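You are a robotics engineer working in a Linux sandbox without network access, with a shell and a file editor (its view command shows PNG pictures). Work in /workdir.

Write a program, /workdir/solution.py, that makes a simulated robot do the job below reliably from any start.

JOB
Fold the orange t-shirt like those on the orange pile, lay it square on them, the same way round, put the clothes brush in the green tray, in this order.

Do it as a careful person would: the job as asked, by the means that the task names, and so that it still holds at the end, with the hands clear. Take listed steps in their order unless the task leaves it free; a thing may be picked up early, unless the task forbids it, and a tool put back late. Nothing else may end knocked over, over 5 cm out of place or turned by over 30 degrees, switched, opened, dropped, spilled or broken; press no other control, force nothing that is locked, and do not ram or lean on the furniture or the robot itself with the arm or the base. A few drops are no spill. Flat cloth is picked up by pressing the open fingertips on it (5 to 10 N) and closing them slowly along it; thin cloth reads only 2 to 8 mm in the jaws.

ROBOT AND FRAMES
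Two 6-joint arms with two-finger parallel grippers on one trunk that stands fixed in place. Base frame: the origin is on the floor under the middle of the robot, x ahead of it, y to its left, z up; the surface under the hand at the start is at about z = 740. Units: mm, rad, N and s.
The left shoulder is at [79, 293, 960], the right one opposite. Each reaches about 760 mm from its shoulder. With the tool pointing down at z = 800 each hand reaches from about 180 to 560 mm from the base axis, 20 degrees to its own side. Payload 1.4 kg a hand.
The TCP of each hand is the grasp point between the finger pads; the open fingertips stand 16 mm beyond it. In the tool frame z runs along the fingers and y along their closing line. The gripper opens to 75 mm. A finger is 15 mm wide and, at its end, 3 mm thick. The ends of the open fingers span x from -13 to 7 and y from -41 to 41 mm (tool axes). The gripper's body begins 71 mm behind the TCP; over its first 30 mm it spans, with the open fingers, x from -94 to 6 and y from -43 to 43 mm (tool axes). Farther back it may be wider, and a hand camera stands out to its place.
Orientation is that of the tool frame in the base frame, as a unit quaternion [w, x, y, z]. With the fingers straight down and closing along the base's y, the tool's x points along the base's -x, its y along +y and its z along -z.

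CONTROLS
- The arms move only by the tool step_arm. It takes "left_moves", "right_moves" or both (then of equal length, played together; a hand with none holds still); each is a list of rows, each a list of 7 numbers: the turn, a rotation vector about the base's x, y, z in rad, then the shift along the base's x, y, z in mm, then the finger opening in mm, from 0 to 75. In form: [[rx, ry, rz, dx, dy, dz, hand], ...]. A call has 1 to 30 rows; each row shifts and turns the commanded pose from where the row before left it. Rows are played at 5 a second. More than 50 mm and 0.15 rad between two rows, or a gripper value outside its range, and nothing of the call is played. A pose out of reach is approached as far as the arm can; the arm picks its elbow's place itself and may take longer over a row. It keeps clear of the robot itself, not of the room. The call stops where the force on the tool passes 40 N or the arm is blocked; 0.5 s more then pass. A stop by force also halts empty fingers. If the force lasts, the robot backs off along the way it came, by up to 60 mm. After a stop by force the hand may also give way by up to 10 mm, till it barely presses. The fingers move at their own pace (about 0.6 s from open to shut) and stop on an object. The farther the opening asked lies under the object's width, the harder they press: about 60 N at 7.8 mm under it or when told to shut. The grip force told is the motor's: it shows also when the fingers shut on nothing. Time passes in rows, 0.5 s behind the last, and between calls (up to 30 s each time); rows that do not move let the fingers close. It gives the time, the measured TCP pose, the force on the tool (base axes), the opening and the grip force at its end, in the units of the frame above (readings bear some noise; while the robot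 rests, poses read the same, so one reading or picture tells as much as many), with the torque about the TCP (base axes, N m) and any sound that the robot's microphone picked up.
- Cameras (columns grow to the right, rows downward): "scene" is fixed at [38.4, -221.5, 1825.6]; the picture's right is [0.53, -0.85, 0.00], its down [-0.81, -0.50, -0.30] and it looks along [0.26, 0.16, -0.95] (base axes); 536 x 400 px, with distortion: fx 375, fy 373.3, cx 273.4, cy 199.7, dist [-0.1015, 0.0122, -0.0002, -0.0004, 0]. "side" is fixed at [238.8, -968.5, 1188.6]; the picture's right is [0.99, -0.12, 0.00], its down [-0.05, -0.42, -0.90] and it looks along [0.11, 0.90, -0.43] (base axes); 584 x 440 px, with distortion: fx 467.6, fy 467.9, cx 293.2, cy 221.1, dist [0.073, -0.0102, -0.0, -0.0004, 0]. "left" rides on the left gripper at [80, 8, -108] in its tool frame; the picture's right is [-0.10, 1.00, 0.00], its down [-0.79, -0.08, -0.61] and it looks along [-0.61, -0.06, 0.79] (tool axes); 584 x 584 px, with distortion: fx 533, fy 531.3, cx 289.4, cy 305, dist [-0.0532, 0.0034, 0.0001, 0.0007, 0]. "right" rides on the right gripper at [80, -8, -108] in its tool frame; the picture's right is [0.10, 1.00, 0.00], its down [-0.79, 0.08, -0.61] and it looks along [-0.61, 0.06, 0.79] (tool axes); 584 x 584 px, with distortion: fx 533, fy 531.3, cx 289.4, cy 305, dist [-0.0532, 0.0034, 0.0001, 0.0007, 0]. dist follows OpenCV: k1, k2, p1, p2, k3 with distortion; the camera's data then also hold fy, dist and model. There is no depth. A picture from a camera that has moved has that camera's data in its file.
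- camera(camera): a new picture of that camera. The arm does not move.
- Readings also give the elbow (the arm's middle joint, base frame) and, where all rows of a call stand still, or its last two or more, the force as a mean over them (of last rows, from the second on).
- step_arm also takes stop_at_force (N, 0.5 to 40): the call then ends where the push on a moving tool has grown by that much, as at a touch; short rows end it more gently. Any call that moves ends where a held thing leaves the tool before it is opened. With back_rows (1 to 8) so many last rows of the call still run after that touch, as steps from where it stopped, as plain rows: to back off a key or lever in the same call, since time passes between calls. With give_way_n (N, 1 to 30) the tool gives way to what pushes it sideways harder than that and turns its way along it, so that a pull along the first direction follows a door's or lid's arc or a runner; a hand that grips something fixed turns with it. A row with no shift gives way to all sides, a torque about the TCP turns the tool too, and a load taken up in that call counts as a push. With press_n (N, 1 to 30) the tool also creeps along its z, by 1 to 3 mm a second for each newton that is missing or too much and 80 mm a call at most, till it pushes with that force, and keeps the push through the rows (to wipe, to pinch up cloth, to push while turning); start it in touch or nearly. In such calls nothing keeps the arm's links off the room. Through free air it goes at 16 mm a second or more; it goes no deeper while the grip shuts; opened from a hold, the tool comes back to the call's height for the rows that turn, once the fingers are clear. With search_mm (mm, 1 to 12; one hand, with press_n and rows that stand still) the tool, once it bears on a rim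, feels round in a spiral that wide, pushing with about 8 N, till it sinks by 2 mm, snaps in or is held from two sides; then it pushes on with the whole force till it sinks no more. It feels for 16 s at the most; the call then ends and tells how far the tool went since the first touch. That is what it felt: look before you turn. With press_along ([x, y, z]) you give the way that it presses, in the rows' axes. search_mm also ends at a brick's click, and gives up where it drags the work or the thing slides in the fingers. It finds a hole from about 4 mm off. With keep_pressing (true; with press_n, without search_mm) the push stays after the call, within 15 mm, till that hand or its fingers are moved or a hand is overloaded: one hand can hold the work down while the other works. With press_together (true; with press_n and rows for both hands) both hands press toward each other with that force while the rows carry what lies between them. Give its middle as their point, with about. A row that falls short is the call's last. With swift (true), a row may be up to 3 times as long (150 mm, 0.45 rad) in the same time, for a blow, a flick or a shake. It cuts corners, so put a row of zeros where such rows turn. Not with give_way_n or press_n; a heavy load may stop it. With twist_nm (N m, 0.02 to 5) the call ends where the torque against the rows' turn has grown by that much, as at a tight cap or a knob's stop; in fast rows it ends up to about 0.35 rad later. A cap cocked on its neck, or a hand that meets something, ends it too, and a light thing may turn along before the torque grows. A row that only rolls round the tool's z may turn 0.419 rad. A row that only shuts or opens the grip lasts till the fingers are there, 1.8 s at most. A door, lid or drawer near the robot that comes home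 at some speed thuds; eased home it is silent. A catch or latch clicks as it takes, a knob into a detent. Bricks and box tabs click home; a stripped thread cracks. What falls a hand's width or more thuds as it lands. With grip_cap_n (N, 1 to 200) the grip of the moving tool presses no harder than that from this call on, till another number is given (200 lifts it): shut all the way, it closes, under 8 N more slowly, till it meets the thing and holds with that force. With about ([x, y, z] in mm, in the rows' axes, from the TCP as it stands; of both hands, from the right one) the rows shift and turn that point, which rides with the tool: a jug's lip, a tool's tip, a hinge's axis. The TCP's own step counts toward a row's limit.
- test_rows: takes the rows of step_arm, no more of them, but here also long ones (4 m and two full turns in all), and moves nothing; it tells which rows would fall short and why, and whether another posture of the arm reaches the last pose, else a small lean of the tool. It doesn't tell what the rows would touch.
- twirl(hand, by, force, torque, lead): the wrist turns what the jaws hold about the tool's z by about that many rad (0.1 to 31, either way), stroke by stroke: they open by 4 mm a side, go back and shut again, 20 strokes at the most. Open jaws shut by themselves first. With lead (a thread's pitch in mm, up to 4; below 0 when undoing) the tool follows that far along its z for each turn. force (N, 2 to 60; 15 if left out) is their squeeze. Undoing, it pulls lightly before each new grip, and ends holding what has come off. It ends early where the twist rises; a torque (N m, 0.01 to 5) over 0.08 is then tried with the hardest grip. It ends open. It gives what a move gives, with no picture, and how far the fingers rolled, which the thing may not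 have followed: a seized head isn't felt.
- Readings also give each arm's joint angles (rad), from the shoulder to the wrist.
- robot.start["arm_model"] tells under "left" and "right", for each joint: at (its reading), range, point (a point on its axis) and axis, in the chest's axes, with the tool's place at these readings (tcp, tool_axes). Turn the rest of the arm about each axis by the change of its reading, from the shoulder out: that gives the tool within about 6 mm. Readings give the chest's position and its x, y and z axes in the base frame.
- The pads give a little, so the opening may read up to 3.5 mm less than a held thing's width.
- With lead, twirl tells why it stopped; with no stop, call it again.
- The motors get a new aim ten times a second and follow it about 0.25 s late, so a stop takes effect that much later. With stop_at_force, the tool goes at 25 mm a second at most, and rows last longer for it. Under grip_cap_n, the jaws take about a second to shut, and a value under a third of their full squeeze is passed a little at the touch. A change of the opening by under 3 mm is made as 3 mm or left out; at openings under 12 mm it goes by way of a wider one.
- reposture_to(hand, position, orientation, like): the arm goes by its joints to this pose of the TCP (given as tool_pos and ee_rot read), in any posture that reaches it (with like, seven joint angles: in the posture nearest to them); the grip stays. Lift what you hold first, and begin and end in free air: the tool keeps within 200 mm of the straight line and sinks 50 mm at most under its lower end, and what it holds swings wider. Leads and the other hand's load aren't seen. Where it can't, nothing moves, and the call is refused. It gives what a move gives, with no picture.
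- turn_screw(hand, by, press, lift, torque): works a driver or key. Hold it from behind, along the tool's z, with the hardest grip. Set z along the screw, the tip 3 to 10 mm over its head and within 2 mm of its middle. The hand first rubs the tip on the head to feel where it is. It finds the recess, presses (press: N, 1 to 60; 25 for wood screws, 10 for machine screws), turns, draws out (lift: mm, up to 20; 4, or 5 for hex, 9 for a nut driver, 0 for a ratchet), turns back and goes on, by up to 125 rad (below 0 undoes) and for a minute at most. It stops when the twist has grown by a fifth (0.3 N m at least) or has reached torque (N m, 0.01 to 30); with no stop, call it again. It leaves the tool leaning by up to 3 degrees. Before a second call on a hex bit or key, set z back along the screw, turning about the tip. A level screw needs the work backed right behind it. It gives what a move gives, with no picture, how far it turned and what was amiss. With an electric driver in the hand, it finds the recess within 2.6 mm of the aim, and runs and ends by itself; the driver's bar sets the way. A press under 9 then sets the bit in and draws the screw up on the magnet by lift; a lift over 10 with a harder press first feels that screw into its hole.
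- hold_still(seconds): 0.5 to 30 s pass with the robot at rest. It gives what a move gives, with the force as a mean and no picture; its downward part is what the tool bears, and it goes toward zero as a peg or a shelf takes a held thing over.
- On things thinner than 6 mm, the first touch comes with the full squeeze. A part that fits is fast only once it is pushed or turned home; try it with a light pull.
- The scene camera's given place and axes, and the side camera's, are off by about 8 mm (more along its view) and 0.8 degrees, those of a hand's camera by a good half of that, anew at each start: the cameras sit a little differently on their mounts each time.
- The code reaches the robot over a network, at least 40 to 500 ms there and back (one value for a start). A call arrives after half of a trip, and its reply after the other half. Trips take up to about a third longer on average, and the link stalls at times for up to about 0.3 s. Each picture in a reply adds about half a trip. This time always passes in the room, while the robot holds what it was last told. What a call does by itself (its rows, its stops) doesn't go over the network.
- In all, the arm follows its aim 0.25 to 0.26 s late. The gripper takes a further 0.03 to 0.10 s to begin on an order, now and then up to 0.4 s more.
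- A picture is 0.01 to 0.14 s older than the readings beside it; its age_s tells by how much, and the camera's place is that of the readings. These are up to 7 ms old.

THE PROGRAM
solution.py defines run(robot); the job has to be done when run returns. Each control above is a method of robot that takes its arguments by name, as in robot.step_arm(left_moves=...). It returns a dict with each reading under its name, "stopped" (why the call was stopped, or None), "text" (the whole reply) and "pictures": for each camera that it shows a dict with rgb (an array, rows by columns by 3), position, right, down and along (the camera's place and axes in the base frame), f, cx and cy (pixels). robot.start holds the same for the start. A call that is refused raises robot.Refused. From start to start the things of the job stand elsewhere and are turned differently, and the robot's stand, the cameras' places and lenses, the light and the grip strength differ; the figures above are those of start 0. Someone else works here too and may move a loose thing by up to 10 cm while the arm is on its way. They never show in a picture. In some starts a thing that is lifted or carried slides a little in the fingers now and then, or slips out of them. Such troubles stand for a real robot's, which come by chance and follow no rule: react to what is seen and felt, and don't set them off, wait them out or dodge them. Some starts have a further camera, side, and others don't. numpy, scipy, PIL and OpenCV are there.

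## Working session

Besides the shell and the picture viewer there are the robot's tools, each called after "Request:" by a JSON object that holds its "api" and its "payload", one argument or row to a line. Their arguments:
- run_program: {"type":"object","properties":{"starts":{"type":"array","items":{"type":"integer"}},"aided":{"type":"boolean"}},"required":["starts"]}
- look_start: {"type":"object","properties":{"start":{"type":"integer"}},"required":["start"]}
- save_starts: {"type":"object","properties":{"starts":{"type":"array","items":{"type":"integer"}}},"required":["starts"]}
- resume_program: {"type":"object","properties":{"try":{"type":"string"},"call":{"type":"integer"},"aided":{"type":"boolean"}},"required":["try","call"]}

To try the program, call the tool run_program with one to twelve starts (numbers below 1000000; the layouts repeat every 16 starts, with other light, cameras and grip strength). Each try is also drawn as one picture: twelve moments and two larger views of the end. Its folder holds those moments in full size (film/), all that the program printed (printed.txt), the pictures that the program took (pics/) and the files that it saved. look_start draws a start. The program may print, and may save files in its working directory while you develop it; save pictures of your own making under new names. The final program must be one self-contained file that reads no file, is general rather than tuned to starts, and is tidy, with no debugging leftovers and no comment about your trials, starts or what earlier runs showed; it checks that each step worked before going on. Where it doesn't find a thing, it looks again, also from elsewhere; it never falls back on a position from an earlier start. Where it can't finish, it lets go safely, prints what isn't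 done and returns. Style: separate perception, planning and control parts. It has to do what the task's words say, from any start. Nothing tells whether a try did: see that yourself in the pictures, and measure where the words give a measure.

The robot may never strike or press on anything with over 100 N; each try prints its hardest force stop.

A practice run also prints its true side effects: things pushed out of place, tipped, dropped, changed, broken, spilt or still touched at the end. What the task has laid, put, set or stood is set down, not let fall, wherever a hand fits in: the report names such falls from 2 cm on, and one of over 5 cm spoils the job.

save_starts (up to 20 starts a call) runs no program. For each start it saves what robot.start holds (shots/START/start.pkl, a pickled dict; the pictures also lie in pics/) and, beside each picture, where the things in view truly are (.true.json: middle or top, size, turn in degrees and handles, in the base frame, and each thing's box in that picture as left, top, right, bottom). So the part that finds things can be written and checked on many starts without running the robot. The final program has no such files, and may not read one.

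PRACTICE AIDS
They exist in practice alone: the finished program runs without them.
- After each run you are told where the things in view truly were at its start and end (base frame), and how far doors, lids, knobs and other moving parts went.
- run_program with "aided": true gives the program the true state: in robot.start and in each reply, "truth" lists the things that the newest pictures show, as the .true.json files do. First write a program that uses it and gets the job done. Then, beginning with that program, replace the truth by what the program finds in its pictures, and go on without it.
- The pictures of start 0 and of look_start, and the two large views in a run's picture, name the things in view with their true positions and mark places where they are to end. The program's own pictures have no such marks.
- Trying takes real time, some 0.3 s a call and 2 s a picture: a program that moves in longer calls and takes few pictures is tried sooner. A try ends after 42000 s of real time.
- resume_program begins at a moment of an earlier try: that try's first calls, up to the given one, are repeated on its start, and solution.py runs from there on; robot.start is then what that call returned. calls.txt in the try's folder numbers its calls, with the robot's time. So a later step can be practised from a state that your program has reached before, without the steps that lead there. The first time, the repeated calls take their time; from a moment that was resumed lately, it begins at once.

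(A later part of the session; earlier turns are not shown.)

```bash
cd /workdir && cat src/0_head.py src/1_perception.py
```

```text
"""Fold the orange t-shirt, lay it on the orange pile, put the clothes brush in the green tray.

The shirt stays print up throughout. It is slid round until it lies crosswise, both sides are
folded under, the strip is slid on until its collar points away, and it is lifted by its middle
line, which halves it, and laid on the pile. Units: mm, rad, N; base frame.
"""
import contextlib
import itertools
import math
from dataclasses import dataclass, replace
from functools import cached_property, partial

import cv2
import numpy as np
from scipy import ndimage
from scipy.optimize import least_squares
from scipy.spatial.distance import cdist
from scipy.spatial.transform import Rotation

SIDES = ("left", "right")
SIGN = {"left": 1, "right": -1}
TABLE = 740.0
CLOTH = TABLE + 2.0
UP = np.array([0.0, 0.0, 1.0])
FINGERTIP = 16.0
OPEN = 75.0
rad = math.radians


class Trouble(Exception):
    """A step that cannot be finished."""


def wrap(angle, period=2 * math.pi):
    return (angle + period / 2) % period - period / 2


def direction(angle):
    return np.array([math.cos(angle), math.sin(angle), 0.0])


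@dataclass(frozen=True)
class Patch:
    """A rectangle on a level plane; a garment's heading points to its collar."""
    x: float
    y: float
    heading: float
    length: float
    width: float
    z: float = CLOTH

    @property
    def centre(self):
        return np.array([self.x, self.y, self.z])

    @property
    def along(self):
        return direction(self.heading)

    @property
    def across(self):
        return direction(self.heading + math.pi / 2)

    def at(self, along, across, up=0.0):
        return self.centre + along * self.along + across * self.across + up * UP

    def local(self, points):
        return (np.asarray(points)[..., :2] - self.centre[:2]) @ np.array([self.along[:2], self.across[:2]]).T

    def distance(self, points):
        return np.linalg.norm(np.maximum(abs(self.local(points)) - [self.length / 2, self.width / 2], 0), axis=-1)

    def holds(self, points, margin=0.0):
        return self.distance(points) <= margin

    def corners(self):
        return np.array([self.at(a * self.length / 2, b * self.width / 2) for a in (-1, 1) for b in (-1, 1)])

    def moved(self, along=0.0, across=0.0, turn=0.0, **changes):
        x, y, _ = self.at(along, across)
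        return replace(self, x=x, y=y, heading=self.heading + turn, **changes)

    def shifted(self, by):
        return replace(self, x=self.x + by[0], y=self.y + by[1])

    def toward(self, other, share):
        x, y, z = self.centre + (other.centre - self.centre) * share
        return replace(self, x=x, y=y, z=z, heading=self.heading + wrap(other.heading - self.heading) * share)
# ---------------------------------------------------------------------------- perception

WORKSPACE = Patch(520.0, 0.0, 0.0, 720.0, 1500.0)
FIRST_LOOK = Patch(480.0, 0.0, 0.0, 450.0, 700.0)
SEAM_STEP = 1.5
PACKET = 31.0       # thickness of a freshly folded shirt
BRUSH_HEIGHT = 28.0
TRAY_FLOOR = TABLE + 4.0
TRAY_RIM = TABLE + 14.0
TIP_CORNERS = np.array([[7.0, -39.0, FINGERTIP], [7.0, 39.0, FINGERTIP]])


class View:
    """A picture with its camera; shift corrects the camera's given place."""

    def __init__(self, picture, shift=0.0):
        self.rgb = np.asarray(picture["rgb"], np.float32)
        self.position = np.array(picture["position"], float) + shift
        self.axes = np.array([picture["right"], picture["down"], picture["along"]], float)
        self.focal = np.array([picture["f"], picture.get("fy", picture["f"])], float)
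        self.middle = np.array([picture["cx"], picture["cy"]], float)
        self.distortion = picture.get("dist", [0.0] * 5)

    def project(self, points):
        x, y, depth = np.moveaxis((points - self.position) @ self.axes.T, -1, 0)
        x, y = np.clip([x, y] / np.maximum(depth, 1e-3), -1.3, 1.3)
        k1, k2, p1, p2, k3 = self.distortion
        r2 = x * x + y * y
        gain = 1 + r2 * (k1 + r2 * (k2 + r2 * k3))
        u = x * gain + 2 * p1 * x * y + p2 * (r2 + 2 * x * x)
        v = y * gain + 2 * p2 * x * y + p1 * (r2 + 2 * y * y)
        return np.stack([u, v], -1) * self.focal + self.middle


class Plan:
    """What a view shows of a patch, as if seen from straight above, with the white set neutral."""

    def __init__(self, view, patch, step):
        self.step = step
        along, across = np.meshgrid(*[np.arange(-round(size / 2 / step), round(size / 2 / step) + 1) * step
                                      for size in (patch.length, patch.width)], indexing="ij")
        self.points = patch.centre + along[..., None] * patch.along + across[..., None] * patch.across
        pixels = view.project(self.points).astype(np.float32)
        self.seen = ((pixels >= 0) & (pixels <= np.array(view.rgb.shape[1::-1]) - 1)).all(-1)
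        rgb = cv2.remap(cv2.GaussianBlur(view.rgb, (0, 0), 0.6), pixels[..., 0], pixels[..., 1], cv2.INTER_LINEAR)
        floor = rgb.min(-1) * self.seen
        white = np.median(rgb[floor >= np.percentile(floor, 88)], axis=0)
        self.red, self.green, self.blue = np.moveaxis(rgb / np.maximum(white, 1.0), -1, 0) * self.seen
        self.warmth = (self.red - self.blue) / np.maximum(self.red, 0.05)
        self.hue = (self.green - self.blue) / np.maximum(self.red - self.blue, 0.01)

    def orange(self):
        mask = (self.warmth > 0.33) & (self.hue < 0.43) & (self.red > 0.3)
        return ndimage.binary_fill_holes(ndimage.binary_closing(mask))

    def wooden(self):
        return (self.warmth > 0.28) & (self.hue > 0.42) & (self.hue < 0.8) & (self.red > 0.42)

    def bristly(self):
        wood_between = (self.warmth > 0.25) & (self.hue > 0.38) & (self.hue < 0.85) & (self.red > 0.15)
        return ndimage.binary_closing(wood_between, iterations=4)

    def greenish(self):
        return (self.green - np.maximum(self.red, self.blue) > 0.18 * self.green) & (self.green > 0.2)

    def paleness(self):
        return np.clip(self.blue / np.maximum(self.red, 0.05), 0, 1).astype(np.float32)

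    def depth(self, mask):
        return cv2.distanceTransform(mask.astype(np.uint8), cv2.DIST_L2, cv2.DIST_MASK_PRECISE) * self.step

    def blobs(self, mask, least_area):
        """The connected parts of a mask, the largest first."""
        labels, _ = ndimage.label(mask)
        areas = np.bincount(labels.ravel())[1:] * self.step ** 2
        return [labels == i + 1 for i in np.argsort(-areas) if areas[i] >= least_area]


def around(patch, margin, **changes):
    return replace(patch, length=patch.length + 2 * margin, width=patch.width + 2 * margin, **changes)


def enclosing(points):
    """The smallest rectangle round some points of a level plane."""
    (x, y), (first, second), angle = cv2.minAreaRect(points[:, :2].astype(np.float32))
    heading = wrap(rad(angle + (90 if second > first else 0)), math.pi)
    return Patch(x, y, heading, max(first, second), min(first, second), points[0, 2])


def edges(points, patch, stations):
    """The right and the left edge of a shape at some stations along a patch."""
    along, across = patch.local(points).T
    slices = [across[abs(along - station) < 4] for station in stations]
    return np.array([(part.min(), part.max()) if len(part) else (np.nan, np.nan) for part in slices]).T


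def straight_line(stations, values):
    """Slope and offset of a line through the values, unmoved by a few strays."""
    known = np.isfinite(values)
    if known.sum() < len(values) / 2:
        return 0.0, 0.0
    return least_squares(lambda line: np.polyval(line, stations[known]) - values[known], [0.0, 0.0],
                         loss="soft_l1", f_scale=1.5).x


def square_up(points, patch):
    """Lay a patch on a shape's middle line, from end to end, as wide as its hem half."""
    for _ in range(3):
        low, high = np.percentile(patch.local(points)[:, 0], [0.2, 99.9])
        patch = patch.moved(along=(low + high) / 2, length=high - low)
        stations = np.linspace(-0.45, 0.38, 40) * patch.length
        right, left = edges(points, patch, stations)
        slope, offset = straight_line(stations, (left + right) / 2)
        patch = patch.moved(across=offset, turn=math.atan(slope), width=np.nanmedian((left - right)[stations < 0]))
    return patch


def align_to_side(points, patch):
    """Lay a flat shirt's patch on a shirt of which only the hem and the left side are unfolded."""
    stations = np.linspace(-0.45, 0.0, 25) * patch.length
    for _ in range(3):
        slope, offset = straight_line(stations, edges(points, patch, stations)[1])
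        patch = patch.moved(across=offset - patch.width / 2, turn=math.atan(slope))
    return patch.moved(along=np.percentile(patch.local(points)[:, 0], 0.2) + patch.length / 2)


def align_to_waist(points, patch):
    """Lay a patch on a strip that may be a little bent, so that its middle lies midway between the edges."""
    patch = square_up(points, patch)
    return patch.moved(across=np.nanmean(edges(points, patch, np.linspace(-40, 40, 9))))


def mirror_axis(plan, mask):
    """The heading of a flat shirt: along its axis of symmetry, toward the wider end."""
    points = plan.points[mask][::7, :2]
    centre = points.mean(0)
    hull = set(map(tuple, np.round(points / 12).astype(int)))

    def match(angle):
        normal = direction(angle + math.pi / 2)[:2]
        mirrored = points - 2 * np.outer((points - centre) @ normal, normal)
        return sum(cell in hull for cell in map(tuple, np.round(mirrored / 12).astype(int)))

    patch = Patch(*centre, max(np.radians(np.arange(0, 180, 3)), key=match), 0.0, 0.0)
    along, across = patch.local(points).T
    return patch if np.average(along, weights=across ** 4) > 0 else patch.moved(turn=-math.pi)


def find_garments(view):
    """The flat shirt and, roughly, the orange pile."""
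    plan = Plan(view, WORKSPACE, 2.5)
    orange = plan.orange()
    cores = plan.blobs(plan.depth(orange) > 60, 400)
    if len(cores) < 2:
        return None
    pile = around(enclosing(plan.points[cores[1]]), 60)
    rest = next(blob for blob in plan.blobs(orange & ~pile.holds(plan.points, 6), 400) if blob[cores[0]].any())
    return square_up(plan.points[rest], mirror_axis(plan, rest)), pile


def garment_points(view, guess, pile):
    """The points of the garment that lies about where guess is."""
    plan = Plan(view, around(guess, 230), 2.0)
    blobs = plan.blobs(plan.orange() & ~pile.holds(plan.points, 14), 20000)
    return plan.points[blobs[0]] if blobs else None


def find_print(view, patch):
    """The middle of the boldest part of the print on a garment, or the garment's if it is hidden."""
    plan = Plan(view, around(patch, 60), 2.0)
    inside = (plan.depth(plan.orange()) > 25) & patch.holds(plan.points)
    if not inside.any():
        return patch.centre
    pale = (plan.paleness() - np.median(plan.paleness()[inside])) * inside
    boldness = cv2.GaussianBlur(pale, (0, 0), 18 / plan.step)
    return plan.points.reshape(-1, 3)[boldness.argmax()]


def find_pile(view, guess):
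    """The top of the pile that lies about where guess is; its print lies toward the folded end."""
    plan = Plan(view, around(guess, 160), 1.5)
    orange = plan.orange()
    depth = plan.depth(orange)
    cores = [core for core in plan.blobs(depth > 60, 400) if enclosing(plan.points[core]).length < 150]
    if not cores:
        return None
    core = min(cores, key=lambda blob: np.linalg.norm(plan.points[blob].mean(0) - guess.centre))
    top = orange & around(enclosing(plan.points[core]), 64).holds(plan.points)
    points = plan.points[top]
    inside = top & (depth > 12)
    ink = np.maximum(plan.paleness()[inside] - np.median(plan.paleness()[inside]) - 0.12, 0)
    if ink.sum() == 0:
        return None
    middle = np.average(plan.points[inside], axis=0, weights=ink)
    pile = enclosing(points)
    collarward = plan.points[inside].mean(0) - middle
    pile = max((pile.moved(turn=k * math.pi / 2) for k in range(4)), key=lambda patch: patch.along @ collarward)
    for _ in range(2):
        stations = np.linspace(-0.3, 0.2, 20) * pile.length
        slopes = [straight_line(stations, edge)[0] for edge in edges(points, pile, stations)]
        pile = pile.moved(turn=math.atan(np.mean(slopes)))
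    low, high = np.percentile(pile.local(points), [0.3, 99.7], axis=0)
    flank = (pile.local(view.position) - pile.local(middle)) * (pile.z - TABLE - 12) / (view.position[2] - pile.z)
    low, high = low - np.minimum(flank, 0), high - np.maximum(flank, 0)
    pile = pile.moved(along=(low[0] + high[0]) / 2, across=pile.local(middle)[1], length=high[0] - low[0],
                      width=high[1] - low[1])
    return replace(pile, heading=wrap(pile.heading))


def seams(view, patch):
    """The fine shading of the orange cloth in a patch, in steps of SEAM_STEP."""
    plan = Plan(view, patch, SEAM_STEP)
    cloth = (plan.warmth > 0.33) & (plan.hue < 0.43) & (plan.red > 0.2)
    cloth = ndimage.binary_erosion(cloth, iterations=2).astype(np.float32)
    shade = np.log(np.maximum(plan.red, 0.05)).astype(np.float32)
    fine, coarse = (cv2.GaussianBlur(shade * cloth, (0, 0), blur) / (cv2.GaussianBlur(cloth, (0, 0), blur) + 1e-4)
                    for blur in (1.0, 4.0))
    return np.clip(fine - coarse, -0.08, 0.08) * cloth


def collar_offset(bare, covered, pile):
    """How far the collar of a shirt laid on the pile lies from that of the pile's top (along, across)."""
    reach = 36
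    search = around(pile.moved(along=pile.length / 2 - 38, length=42.0, width=108.0), reach * SEAM_STEP)
    collar = seams(bare, search)[reach:-reach, reach:-reach]
    laid = seams(covered, replace(search, z=pile.z + PACKET))[reach // 2:-reach // 2]
    best = (0.4, None)
    for degrees in range(-15, 16, 5):
        turn = cv2.getRotationMatrix2D(((collar.shape[1] - 1) / 2, 0.8 * collar.shape[0]), degrees, 1.0)
        scores = cv2.matchTemplate(laid, cv2.warpAffine(collar, turn, collar.shape[::-1]), cv2.TM_CCOEFF_NORMED)
        if scores.max() > best[0]:
            place = np.array(np.unravel_index(scores.argmax(), scores.shape))
            best = (scores.max(), (place - [reach // 2, reach]) * SEAM_STEP)
    return best[1]


def lit_edges(view, pile):
    """The right and the left edge of the cloth on the pile's far half, without the shaded flanks."""
    plan = Plan(view, around(pile, 70), 1.5)
    orange = plan.orange()
    lit = orange & (plan.red > 0.8 * np.percentile(plan.red[orange & pile.holds(plan.points)], 55))
    lit = ndimage.binary_closing(ndimage.binary_opening(lit, iterations=2), iterations=4)
    blobs = plan.blobs(lit & pile.moved(along=45.0, length=50.0, width=400.0).holds(plan.points), 3000)
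    return np.percentile(pile.local(plan.points[blobs[0]])[:, 1], [0, 100]) if blobs else None


def lay_errors(bare, covered, pile):
    """How far a laid shirt is off: its collar along and across the pile, and its lower half across it."""
    collar = collar_offset(bare, covered, pile)
    if collar is None:
        return np.zeros(3)
    below, laid = lit_edges(bare, pile), lit_edges(covered, replace(pile, z=pile.z + PACKET / 3))
    if below is None or laid is None:
        return np.array([*collar, 0.0])
    outward = np.array([-1, 1])
    beyond_collar_half = (laid - below) * outward - np.maximum(collar[1] * outward, 0)
    return np.array([*collar, np.maximum(beyond_collar_half - 3, 0) @ outward])


def overhang(view, pile):
    """How far the cloth on the pile reaches out beyond it."""
    plan = Plan(view, around(pile, 160), 2.5)
    blobs = plan.blobs(ndimage.binary_opening(plan.orange(), iterations=2), 20000)
    return pile.distance(plan.points[blobs[0]]).max() if blobs else None


def find_box(plan, mask, lengths, widths, least_share):
    """A rectangle of about the given size, wholly in view on a light ground, that a part of a mask fills enough."""
    light = np.maximum(plan.red, plan.green) > 0.45
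    in_view = ndimage.binary_erosion(plan.seen, iterations=4)
    for blob in plan.blobs(ndimage.binary_opening(ndimage.binary_closing(mask, iterations=2), iterations=2), 900):
        box = enclosing(plan.points[blob])
        filled = blob.sum() * plan.step ** 2 > least_share * box.length * box.width
        sized = lengths[0] < box.length < lengths[1] and widths[0] < box.width < widths[1]
        if filled and sized and in_view[blob].all() and light[box.holds(plan.points, 50) & ~blob].mean() > 0.55:
            return box
    return None


def find_brush(view, region):
    """The brush, whichever side of it is up."""
    plan = Plan(view, region, 2.0)
    return find_box(plan, plan.wooden(), (85, 150), (8, 52), 0.6) or find_box(plan, plan.bristly(), (85, 150), (25, 52), 0.6)


def find_tray(view, region):
    plan = Plan(view, region, 2.0)
    return find_box(plan, plan.greenish(), (135, 230), (60, 125), 0.25)


def tray_offset(view, tray):
    """How far left of its expected place the sides of the tray are seen."""
    plan = Plan(view, around(tray, 40, z=TRAY_RIM), 1.5)
    right, left = edges(plan.points[plan.greenish()], tray, np.linspace(-0.4, 0.4, 17) * tray.length)
    whole = abs(left - right - tray.width) < 12
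    return np.median((left + right)[whole]) / 2 if whole.sum() >= 3 else 0.0


def has_moved(before, now, region, colour):
    """Whether a colour shows where it did not before; what the arms hide counts for nothing."""
    earlier, later = Plan(before, region, 2.5), Plan(now, region, 2.5)
    return bool(later.blobs(colour(later) & (earlier.depth(~colour(earlier)) > 6), 300))


def mount_error(picture, tcp, axes):
    """How far a hand camera sits from its given place (tool axes), told by the open fingertips."""
    view = View(picture)
    corners = tcp + TIP_CORNERS @ axes.T
    red = cv2.GaussianBlur(view.rgb[..., 0], (0, 0), 1.0)
    tips = []
    for column, row in np.round(view.project(corners)).astype(int):
        window = red[row - 60:row + 110, column - 70:column + 70]
        dark, light = np.percentile(window, [3, 75])
        labels, _ = ndimage.label(window < dark + 0.4 * (light - dark))
        rows, columns = np.nonzero(labels == np.bincount(labels[-1], minlength=2)[1:].argmax() + 1)
        if len(rows) < 500 or rows.min() == 0:
            return None
        tips.append([column - 70 + columns[rows <= rows.min() + 4].mean(), row - 60 + rows.min()])
    found = least_squares(lambda error: (view.project(corners - axes @ error) - tips).ravel(), np.zeros(3))
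    return found.x if np.linalg.norm(found.x) < 18 and abs(found.fun).max() < 8 else None


def scene_error(scene, close, spot, level):
    """What must be added to the scene camera's places, told by a print that a hand camera sees
    at the touched spot; level is that spot's true height."""
    near = Plan(close, Patch(*spot[:2], 0.0, 100.0, 100.0, spot[2]), 0.5)
    clear = ndimage.binary_erosion(near.red > 0.55 * np.percentile(near.red[near.seen], 70), iterations=6)
    clear = clear.astype(np.float32)
    pale = cv2.GaussianBlur(near.paleness() * clear, (0, 0), 5) / (cv2.GaussianBlur(clear, (0, 0), 5) + 1e-6)
    pale, clear = pale[::2, ::2], clear[::2, ::2]
    far = Plan(scene, Patch(*spot[:2], 0.0, 200.0, 200.0, level), 1.0).paleness()
    best = (0.6, None)
    for degrees in range(-8, 9, 2):
        turn = cv2.getRotationMatrix2D((50, 50), degrees, 1.0)
        scores = cv2.matchTemplate(far, cv2.warpAffine(pale, turn, pale.shape), cv2.TM_CCOEFF_NORMED,
                                   mask=cv2.warpAffine(clear, turn, pale.shape, flags=cv2.INTER_NEAREST))
        scores = np.nan_to_num(scores, posinf=0, neginf=0)
        if scores.max() > best[0]:
            best = (scores.max(), np.array([*(50 - np.array(np.unravel_index(scores.argmax(), scores.shape))), 0.0]))
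    return best[1]
```

```bash
cd /workdir && cat src/2_planning.py
```

```text
# ---------------------------------------------------------------------------- planning

FINGERS_DOWN = np.diag([-1.0, 1.0, -1.0])
HAND_BALLS = np.array([[80, 0, -108], [-82, 31, -83], [-82, -31, -83], [-6, 31, -83], [-6, -31, -83],
                       [-44, 0, -135], [-44, 0, -175]], float)
HAND_RADII = np.array([35, 15, 15, 15, 15, 38, 42], float)
DECK_CORNER = np.array([155.0, 460.0, 870.0])   # of the platform that carries the arms
CRUISE = TABLE + 125.0
REST_RADIUS = 205.0
MOST_ROLL = rad(67)
PARK_BEARINGS = {"left": (10, 35, -15, -45), "right": (10, 35, 60, 80, -15, -45)}   # degrees outward; a wall is left

# How dearly yaw, lean and roll are given up where a pose is out of reach.
ANY_ATTITUDE = (1.0, 0.3, 0.5)
LEVEL_JAWS = (1.0, 0.3, 3.0)
STEADY_LEAN = (0.4, 1.0, 0.6)

HOLD_SPAN = 50.0        # from the strip's middle line to each hand
TAUT_SPAN = 54.0
HOLD_LEAN = rad(34)
HANG_LEAN = rad(38)
LAY_ROLL = rad(18)
LAY_START = (50.0, 3.0)     # beyond the pile's far edge, and left of its middle
LAY_END = (22.0, 0.0)       # inside its near edge, and left of its middle
LAY_HEIGHT = 26.0
SLIDE_LAG = rad(6)
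STIFF_REACH = 460.0     # farther out, an arm gives way when it presses
NEAREST_SLIDE = DECK_CORNER[0] + 140.0      # nearer, a hand has to lean back and its wrist meets the other arm


@dataclass(frozen=True)
class SideFold:
    line: dict          # left of the shirt's middle line at each hand, as a share of its width
    lifts: dict         # how high each hand lifts that line
    swing: float        # how far inward it is carried
    overrun: float      # how far past its place it is laid back, which pulls the flap straight
    most_left: float    # the share of the shirt's width that may show afterwards


SIDE_FOLDS = (SideFold({"left": -0.2, "right": -0.215}, {"left": 180.0, "right": 180.0}, 150.0, 40.0, 0.92),
              SideFold({"left": 0.255, "right": 0.29}, {"left": 150.0, "right": 160.0}, 150.0, 15.0, 0.78))


@dataclass(frozen=True)
class Hold:
    """Where fingertips press on a garment to slide it; a yaw of None is left to the arm."""
    along: float
    across: float
    pull: float         # how far they draw along it on the way, which keeps it taut
    yaw: float = None
    roll: float = 0.0


@dataclass(frozen=True, eq=False)
class Pose:
    """The fingertips' place; yaw turns the hand, lean tips the fingers forward, roll to the left."""
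    tip: np.ndarray
    yaw: float
    lean: float = 0.0
    roll: float = 0.0

    @property
    def attitude(self):
        return np.array([self.yaw, self.lean, self.roll])

    @cached_property
    def axes(self):
        (cy, cl, cr), (sy, sl, sr) = np.cos(self.attitude), np.sin(self.attitude)
        return (np.array([[cy, -sy, 0], [sy, cy, 0], [0, 0, 1]]) @ np.array([[1, 0, 0], [0, cr, -sr], [0, sr, cr]])
                @ np.array([[cl, 0, -sl], [0, 1, 0], [sl, 0, cl]]) @ FINGERS_DOWN)

    @property
    def tcp(self):
        return self.tip - FINGERTIP * self.axes[:, 2]

    @property
    def balls(self):
        return self.tcp + HAND_BALLS @ self.axes.T

    def shifted(self, by):
        return replace(self, tip=self.tip + by)

    def toward(self, other, share):
        return pose_of(self.tip + (other.tip - self.tip) * share,
                       Rotation.from_rotvec(self.turn_to(other) * share).as_matrix() @ self.axes)

    def turn_to(self, other):
        return Rotation.from_matrix(other.axes @ self.axes.T).as_rotvec()


def pose_of(tip, axes, near_yaw=0.0):
    yaw, roll, back = Rotation.from_matrix(axes @ FINGERS_DOWN).as_euler("ZXY")
    return Pose(tip, near_yaw + wrap(yaw - near_yaw), -back, roll)


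class Arm:
    """The geometry of one arm, taken from the robot's arm model."""

    def __init__(self, model, chest):
        points, axes = np.array(model["point"]) + chest, np.array(model["axis"])
        tcp, tool = np.array(model["tcp"]) + chest, np.array(model["tool_axes"])
        wrist = points[5] + axes[5] * ((points[6] - points[5]) @ axes[5])
        self.base = np.array([*points[0, :2], points[1, 2]])
        self.offset, self.upper, self.fore, self.link = np.linalg.norm(
            np.diff([self.base, points[1], points[3], points[4], wrist], axis=0), axis=1)
        self.wrist = tool @ (wrist - tcp)
        joints = [1, 3, 4, 5, 6]
        limits = np.array(model["range"])[joints]
        self.play = (limits[:, 1] - limits[:, 0]) / 2 - 0.04
        self.middle = limits.mean(1) - np.array(model["at"])[joints] + self.solve(tcp, tool.T)[0]
        self.middle[3:] = 0.0

    def solve(self, tcp, axes):
        """The angles from the shoulder out, the reach to spare, and the joints' places."""
        wrist = tcp + axes @ self.wrist
        bearing = self.bearing(wrist)
        out, sideways = direction(bearing), direction(bearing + math.pi / 2)
        fingers = axes[:, 2]
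        lean = math.atan2(fingers @ out, -fingers[2])
        shoulder = self.base + self.offset * out
        forearm_end = wrist - self.link * (math.sin(lean) * out - math.cos(lean) * UP)
        ahead, height = (forearm_end - shoulder) @ out, forearm_end[2] - shoulder[2]
        span, slope = math.hypot(ahead, height), math.atan2(height, ahead)
        upper = slope + corner_angle(self.upper, span, self.fore)
        fore = slope - corner_angle(self.fore, span, self.upper)
        back = -(math.cos(lean) * out + math.sin(lean) * UP)
        angles = np.array([math.pi / 2 - upper, upper - fore, fore + math.pi / 2 - lean,
                           math.asin(max(-1.0, min(1.0, fingers @ sideways))),
                           math.atan2(-axes[:, 1] @ back, axes[:, 0] @ back)])
        elbow = shoulder + self.upper * (math.cos(upper) * out + math.sin(upper) * UP)
        return angles, self.upper + self.fore - span, np.array([shoulder, elbow, forearm_end, wrist, tcp])

    def bearing(self, point):
        return math.atan2(point[1] - self.base[1], point[0] - self.base[0])

    def reach(self, point):
        return math.dist(point[:2], self.base[:2])

    def margins(self, pose, other=None):
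        """The room left, in about mm, to the arm's limits, the table, the robot and the other hand."""
        angles, spare, _ = self.solve(pose.tcp, pose.axes)
        balls = pose.balls
        off_deck = abs(balls) - DECK_CORNER
        rooms = [[spare - 6, 200 * (MOST_ROLL - abs(pose.roll))], 200 * (self.play - abs(angles - self.middle)),
                 balls[:, 2] - HAND_RADII - TABLE + 4,
                 np.linalg.norm((balls - self.base)[:, :2], axis=1) - HAND_RADII - 55,
                 np.linalg.norm(np.maximum(off_deck, 0), axis=1) + np.minimum(off_deck.max(1), 0) - HAND_RADII - 20]
        if other is not None:
            rooms.append((cdist(balls, other.balls) - HAND_RADII).min(1) - HAND_RADII - 6)
        return np.concatenate(rooms)

    def misfits(self, attitude, wish, weights, other):
        lacking = np.maximum(0, 8 - self.margins(Pose(wish.tip, *attitude), other))
        return np.concatenate([weights * (attitude - wish.attitude), 0.2 * lacking])

    def fit(self, wish, weights=ANY_ATTITUDE, other=None):
        """The pose at the wished place whose attitude is the nearest one that the arm can take."""
        if not self.misfits(wish.attitude, wish, weights, other).any():
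            return wish
        bearing = self.bearing(wish.tip)
        guesses = ([np.clip(wish.yaw, bearing - 1.8, bearing + 1.8), wish.lean, wish.roll],
                   [np.clip(wish.yaw, bearing - 0.8, bearing + 0.8), 0.7, 0.0])
        fits = [least_squares(self.misfits, guess, args=(wish, weights, other), max_nfev=30) for guess in guesses]
        return Pose(wish.tip, *min(fits, key=lambda found: found.cost).x)

    def strain(self, wish, weights=ANY_ATTITUDE):
        """How far a wished pose lies from one that the arm can take."""
        return np.linalg.norm(self.misfits(self.fit(wish, weights).attitude, wish, weights, None))


def corner_angle(first, second, opposite):
    return math.acos(max(-1.0, min(1.0, (first ** 2 + second ** 2 - opposite ** 2) / (2 * first * second))))


def fitted(arms, stage, weights=ANY_ATTITUDE):
    """A stage (a pose for each hand that moves) brought within reach, the hands clear of each other."""
    poses, other = {}, None
    for side, wish in stage.items():
        other = poses[side] = arms[side].fit(wish, weights, other)
    return poses


def shifted(stage, by):
    return {side: pose.shifted(by) for side, pose in stage.items()}


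def in_steps(stages, speed):
    """The stages with enough between them that no step is longer than speed."""
    steps = stages[:1]
    for start, goal in zip(stages, stages[1:]):
        count = math.ceil(max(max(np.linalg.norm(goal[side].tip - start[side].tip) / speed,
                                  np.linalg.norm(start[side].turn_to(goal[side])) / 0.12, 1) for side in goal))
        steps += [{side: start[side].toward(goal[side], (i + 1) / count) for side in goal} for i in range(count)]
    return steps


def plan_route(arms, start, goal):
    """Up, across above all things on the table and clear of the shoulders, and down."""
    def waypoint(side, share):
        first, last = start[side], goal[side]
        tip = first.tip + (last.tip - first.tip) * share
        out = (tip - arms[side].base) * [1, 1, 0]
        return Pose(tip + UP * max(0, CRUISE - tip[2]) + out * max(0, REST_RADIUS / np.linalg.norm(out) - 1),
                    *(first.attitude + (last.attitude - first.attitude) * share))

    stages = [{side: waypoint(side, share) for side in goal} for share in np.linspace(0, 1, 7)]
    return [fitted(arms, stage) for stage in stages + [goal]]


def rest_pose(arms, side, outward=10.0, radius=REST_RADIUS):
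    arm, bearing = arms[side], SIGN[side] * rad(outward)
    return arm.fit(Pose(arm.base + radius * direction(bearing), bearing, rad(5)))


def plan_parks(arms, eye, patches):
    """Places to rest the arms, those first that hide the least of some patches from a camera."""
    def hidden(side, pose):
        joints = arms[side].solve(pose.tcp, pose.axes)[2]
        points = np.concatenate([*(np.linspace(a, b, 6) for a, b in zip(joints, joints[1:])), pose.balls])
        scale = (eye[2] - TABLE) / (eye[2] - points[:, 2])
        shadow = eye + (points - eye) * scale[:, None]
        return sum((np.maximum(0, 60 * scale - patch.distance(shadow)) ** 2).sum() for patch in patches)

    ranked = {side: sorted((rest_pose(arms, side, outward) for outward in PARK_BEARINGS[side]),
                           key=partial(hidden, side)) for side in SIDES}
    elbow_aside = (rest_pose(arms, "left", 35), rest_pose(arms, "right", -70, 400.0))
    return [dict(zip(SIDES, poses)) for poses in (*zip(*ranked.values()), elbow_aside)]


def plan_slide(arms, start, goal, holds):
    """Stages for fingertips that press on a garment, draw it taut and slide it from start to goal.

    It goes to the right only late, when its end has swung past the pile.
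    """
    shares, bulge = np.linspace(0, 1, 9), max(10.0, 0.4 * (start.y - goal.y))
    patches = [start.toward(goal, share) for share in shares]
    patches = [replace(patch, y=patch.y + bulge * 6.75 * share * (1 - share) ** 2)
               for patch, share in zip(patches, shares)]
    halfway = patches[len(patches) // 2]
    tautnesses = np.minimum(1, 0.4 * np.sign(shares) + shares)

    def pose(side, hold, patch, tautness):
        easiest = arms[side].bearing(halfway.at(hold.along, hold.across)) - halfway.heading
        yaw, weights = (easiest, ANY_ATTITUDE) if hold.yaw is None else (hold.yaw, LEVEL_JAWS)
        wish = Pose(patch.at(hold.along + hold.pull * tautness, hold.across), patch.heading + yaw, rad(10), hold.roll)
        return arms[side].fit(wish, weights)

    return [{side: pose(side, hold, patch, tautness) for side, hold in holds.items()}
            for patch, tautness in zip(patches, tautnesses)]


def shirt_holds(shirt):
    return {"left": Hold(-0.33 * shirt.length, -0.36 * shirt.width, -6.5),
            "right": Hold(0.36 * shirt.length, 0.32 * shirt.width, 7.0)}


def strip_holds(strip):
    """The open left hand has a fingertip over each flap, and presses harder on the one that trails."""
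    return {"left": Hold(-0.37 * strip.length, 3.0, -18.0, 0.0, rad(-2)), "right": Hold(0.22 * strip.length, 0.0, 9.0)}


def fold_pinches(shirt, line, width):
    """The left hand at the hem and the right one at the shoulder, the jaws closing across a fold line."""
    return {"left": Pose(shirt.at(23 - shirt.length / 2, line["left"] * width), shirt.heading),
            "right": Pose(shirt.at(shirt.length / 2 - 26, line["right"] * width), shirt.heading + math.pi)}


def crosswise_place(arms, shirt):
    """Where to fold the sides: with the near sleeve on the table, as far as the arms reach."""
    def cost(ahead):
        place = replace(shirt, x=shirt.x + ahead, y=shirt.y - 15, heading=-math.pi / 2)
        pinches = fold_pinches(place.moved(across=-SIDE_FOLDS[0].overrun), SIDE_FOLDS[1].line, shirt.width)
        return max(arms[side].strain(pose, LEVEL_JAWS) for side, pose in pinches.items()) + abs(ahead - 30) / 700, place

    return min(map(cost, range(-45, 31, 15)), key=lambda choice: choice[0])[1]


def plan_side_fold(arms, pinches, outward, fold):
    """Stages that lift a fold line till its flap hangs, and stages that lay it back on the flap."""
    def stage(out, share, gap=0.0):
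        return fitted(arms, {side: pose.shifted(outward * out + UP * (fold.lifts[side] * share + gap))
                             for side, pose in pinches.items()})

    lift = [stage(fold.swing * (math.cos(angle) - 1), math.sin(angle)) for angle in np.radians([30, 45, 60, 75, 90])]
    lay = [stage((fold.swing + fold.overrun) * share - fold.swing, 1 - share, 8 * share)
           for share in np.linspace(0, 1, 7)[1:]]
    return lift, lay


def middle_hold(line, span, lean=HOLD_LEAN, roll=0.0):
    """The hands facing each other on the strip's middle line, the jaws closing across that line."""
    return {side: Pose(line.at(0, SIGN[side] * span), line.heading - SIGN[side] * math.pi / 2, lean, SIGN[side] * roll)
            for side in SIDES}


def strip_pinches(strip):
    """The hold on a lying strip, a little toward its hem, so that this ends up hidden under the shoulders."""
    return middle_hold(strip.moved(along=-5.0, z=CLOTH + 5), HOLD_SPAN, roll=rad(-1))


def lengthwise_place(arms, strip, pile, near_edge):
    """Where to pick the strip up: collar away, clear of the pile, in good reach of both hands."""
    def cost(heading, y):
        x = max(strip.x - 30, max(near_edge - 10, NEAREST_SLIDE) + 0.37 * strip.length)
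        place = replace(strip, x=x, y=y, heading=heading)
        likely = place.moved(turn=-SLIDE_LAG)
        hold = middle_hold(likely, HOLD_SPAN)
        strain = 2.5 * max(arms[side].strain(pose, LEVEL_JAWS) for side, pose in hold.items())
        strain += sum(max(0, arms[side].reach(pose.tip) - STIFF_REACH) ** 2 for side, pose in hold.items()) / 200 ** 2
        gap = pile.distance([*np.linspace(*likely.corners()[::2], 12), hold["right"].balls[0]]).min()
        return strain + 0.3 * abs(heading - strip.heading) + abs(y - strip.y) / 1500 + max(0, 50 - gap) / 25, place

    choices = itertools.product(np.radians([-20, -10, 0]), strip.y + np.arange(-75, 31, 15))
    return min(itertools.starmap(cost, choices), key=lambda choice: choice[0])[1]


def hanging_line(strip, pile):
    """Where the strip's middle line has to be for its ends to hang higher than the pile."""
    return replace(strip, z=pile.z + strip.length / 2 + 29)


def plan_hang(arms, strip, pile):
    """Stages that lift the strip by its middle line; the hands lean further, which keeps the flaps shut."""
    top = hanging_line(strip, pile)
    return [fitted(arms, middle_hold(strip.toward(top, share), TAUT_SPAN, HOLD_LEAN + HANG_LEAN * share), STEADY_LEAN)
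            for share in np.linspace(0, 1, 6)[1:]]


def stretch_across(arms, pile):
    """From 0 to 1, how far the left arm has to stretch across: it sags, and the collar hangs to the right."""
    return float(np.clip((arms["left"].base[1] - pile.y - 470) / 190, 0, 1))


def first_aim(arms, pile):
    return np.array([0.0, 2 + 34 * stretch_across(arms, pile), 0.0])


def plan_lay(arms, strip, pile, span, aim):
    """Stages that carry the hanging strip past the pile, that lay it back on it, and that leave it.

    aim moves the collar along and across the pile, and the lower half across it: the upper half follows
    the line through the hands, the lower one their path.
    """
    def stage(line, lean, roll, sag=0.0, spread=0.0):
        hold = middle_hold(line, span + spread, HOLD_LEAN + lean, roll)
        return fitted(arms, {**hold, "left": hold["left"].shifted(UP * (5 + sag))}, STEADY_LEAN)

    top, turn, sag = hanging_line(strip, pile), aim[1] / 210, 12 * stretch_across(arms, pile)
    farthest = pile.moved(pile.length / 2 + LAY_START[0], LAY_START[1] - 0.7 * aim[1] + 1.5 * aim[2], turn, z=top.z - 41)
    for short in range(0, 101, 5):
        start = farthest.shifted(-short * direction(arms["left"].bearing(farthest.centre)))
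        wish = middle_hold(start, span, HOLD_LEAN + HANG_LEAN, LAY_ROLL)["left"]
        if arms["left"].strain(wish, STEADY_LEAN) < 0.25 + 0.003 * short:
            break
    end = pile.moved(LAY_END[0] + aim[0] - pile.length / 2, LAY_END[1] + 0.3 * aim[1], turn, z=pile.z + LAY_HEIGHT)
    carry = [stage(top.toward(replace(start, z=top.z), share), HANG_LEAN, LAY_ROLL * share, sag * share)
             for share in np.linspace(0, 1, 10)[1:]]
    lay = [stage(start.toward(end, share), HANG_LEAN * min(1, 2.5 - 2.25 * share), LAY_ROLL, sag * (1 - share))
           for share in np.linspace(0, 1, 8)]
    leave = [stage(end.moved(along=-20 * share, z=end.z + 80 * share), 0.0, LAY_ROLL * (1 - share), spread=20 * share)
             for share in (0.3, 1.0)]
    return carry, lay, leave


def plan_transfer(arm, brush, place):
    """The poses at which a hand takes the brush across its middle and sets it down, equally tilted."""
    def cost(yaws, lean, roll):
        poses = [Pose(patch.centre * [1, 1, 0] + UP * (patch.z + 10), yaw, lean, roll)
                 for patch, yaw in zip((brush, place), yaws)]
        lacking = sum(max(0, 12 - arm.margins(pose.shifted(UP * up)).min()) for pose in poses for up in (0, 70))
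        twist = sum(abs(pose.yaw - arm.bearing(pose.tip)) for pose in poses)
        return lacking + abs(lean) + 3 * abs(roll) + 0.05 * twist, poses

    yaws = itertools.product(*[wrap(patch.heading, math.pi) + np.array([-math.pi, 0, math.pi]) for patch in (brush, place)])
    yaws = [pair for pair in yaws
            if all(abs(yaw - arm.bearing(patch.centre)) < 2.1 for yaw, patch in zip(pair, (brush, place)))]
    choices = itertools.product(yaws, np.radians(range(0, 46, 5)), np.radians([0, -12, 12]))
    return min(itertools.starmap(cost, choices), key=lambda choice: choice[0])[1]


def moved_with(pose, before, after):
    """A pose at the middle of a patch, after that has been moved."""
    return replace(pose.shifted(after.centre - before.centre), yaw=pose.yaw + wrap(after.heading - before.heading, math.pi))
```

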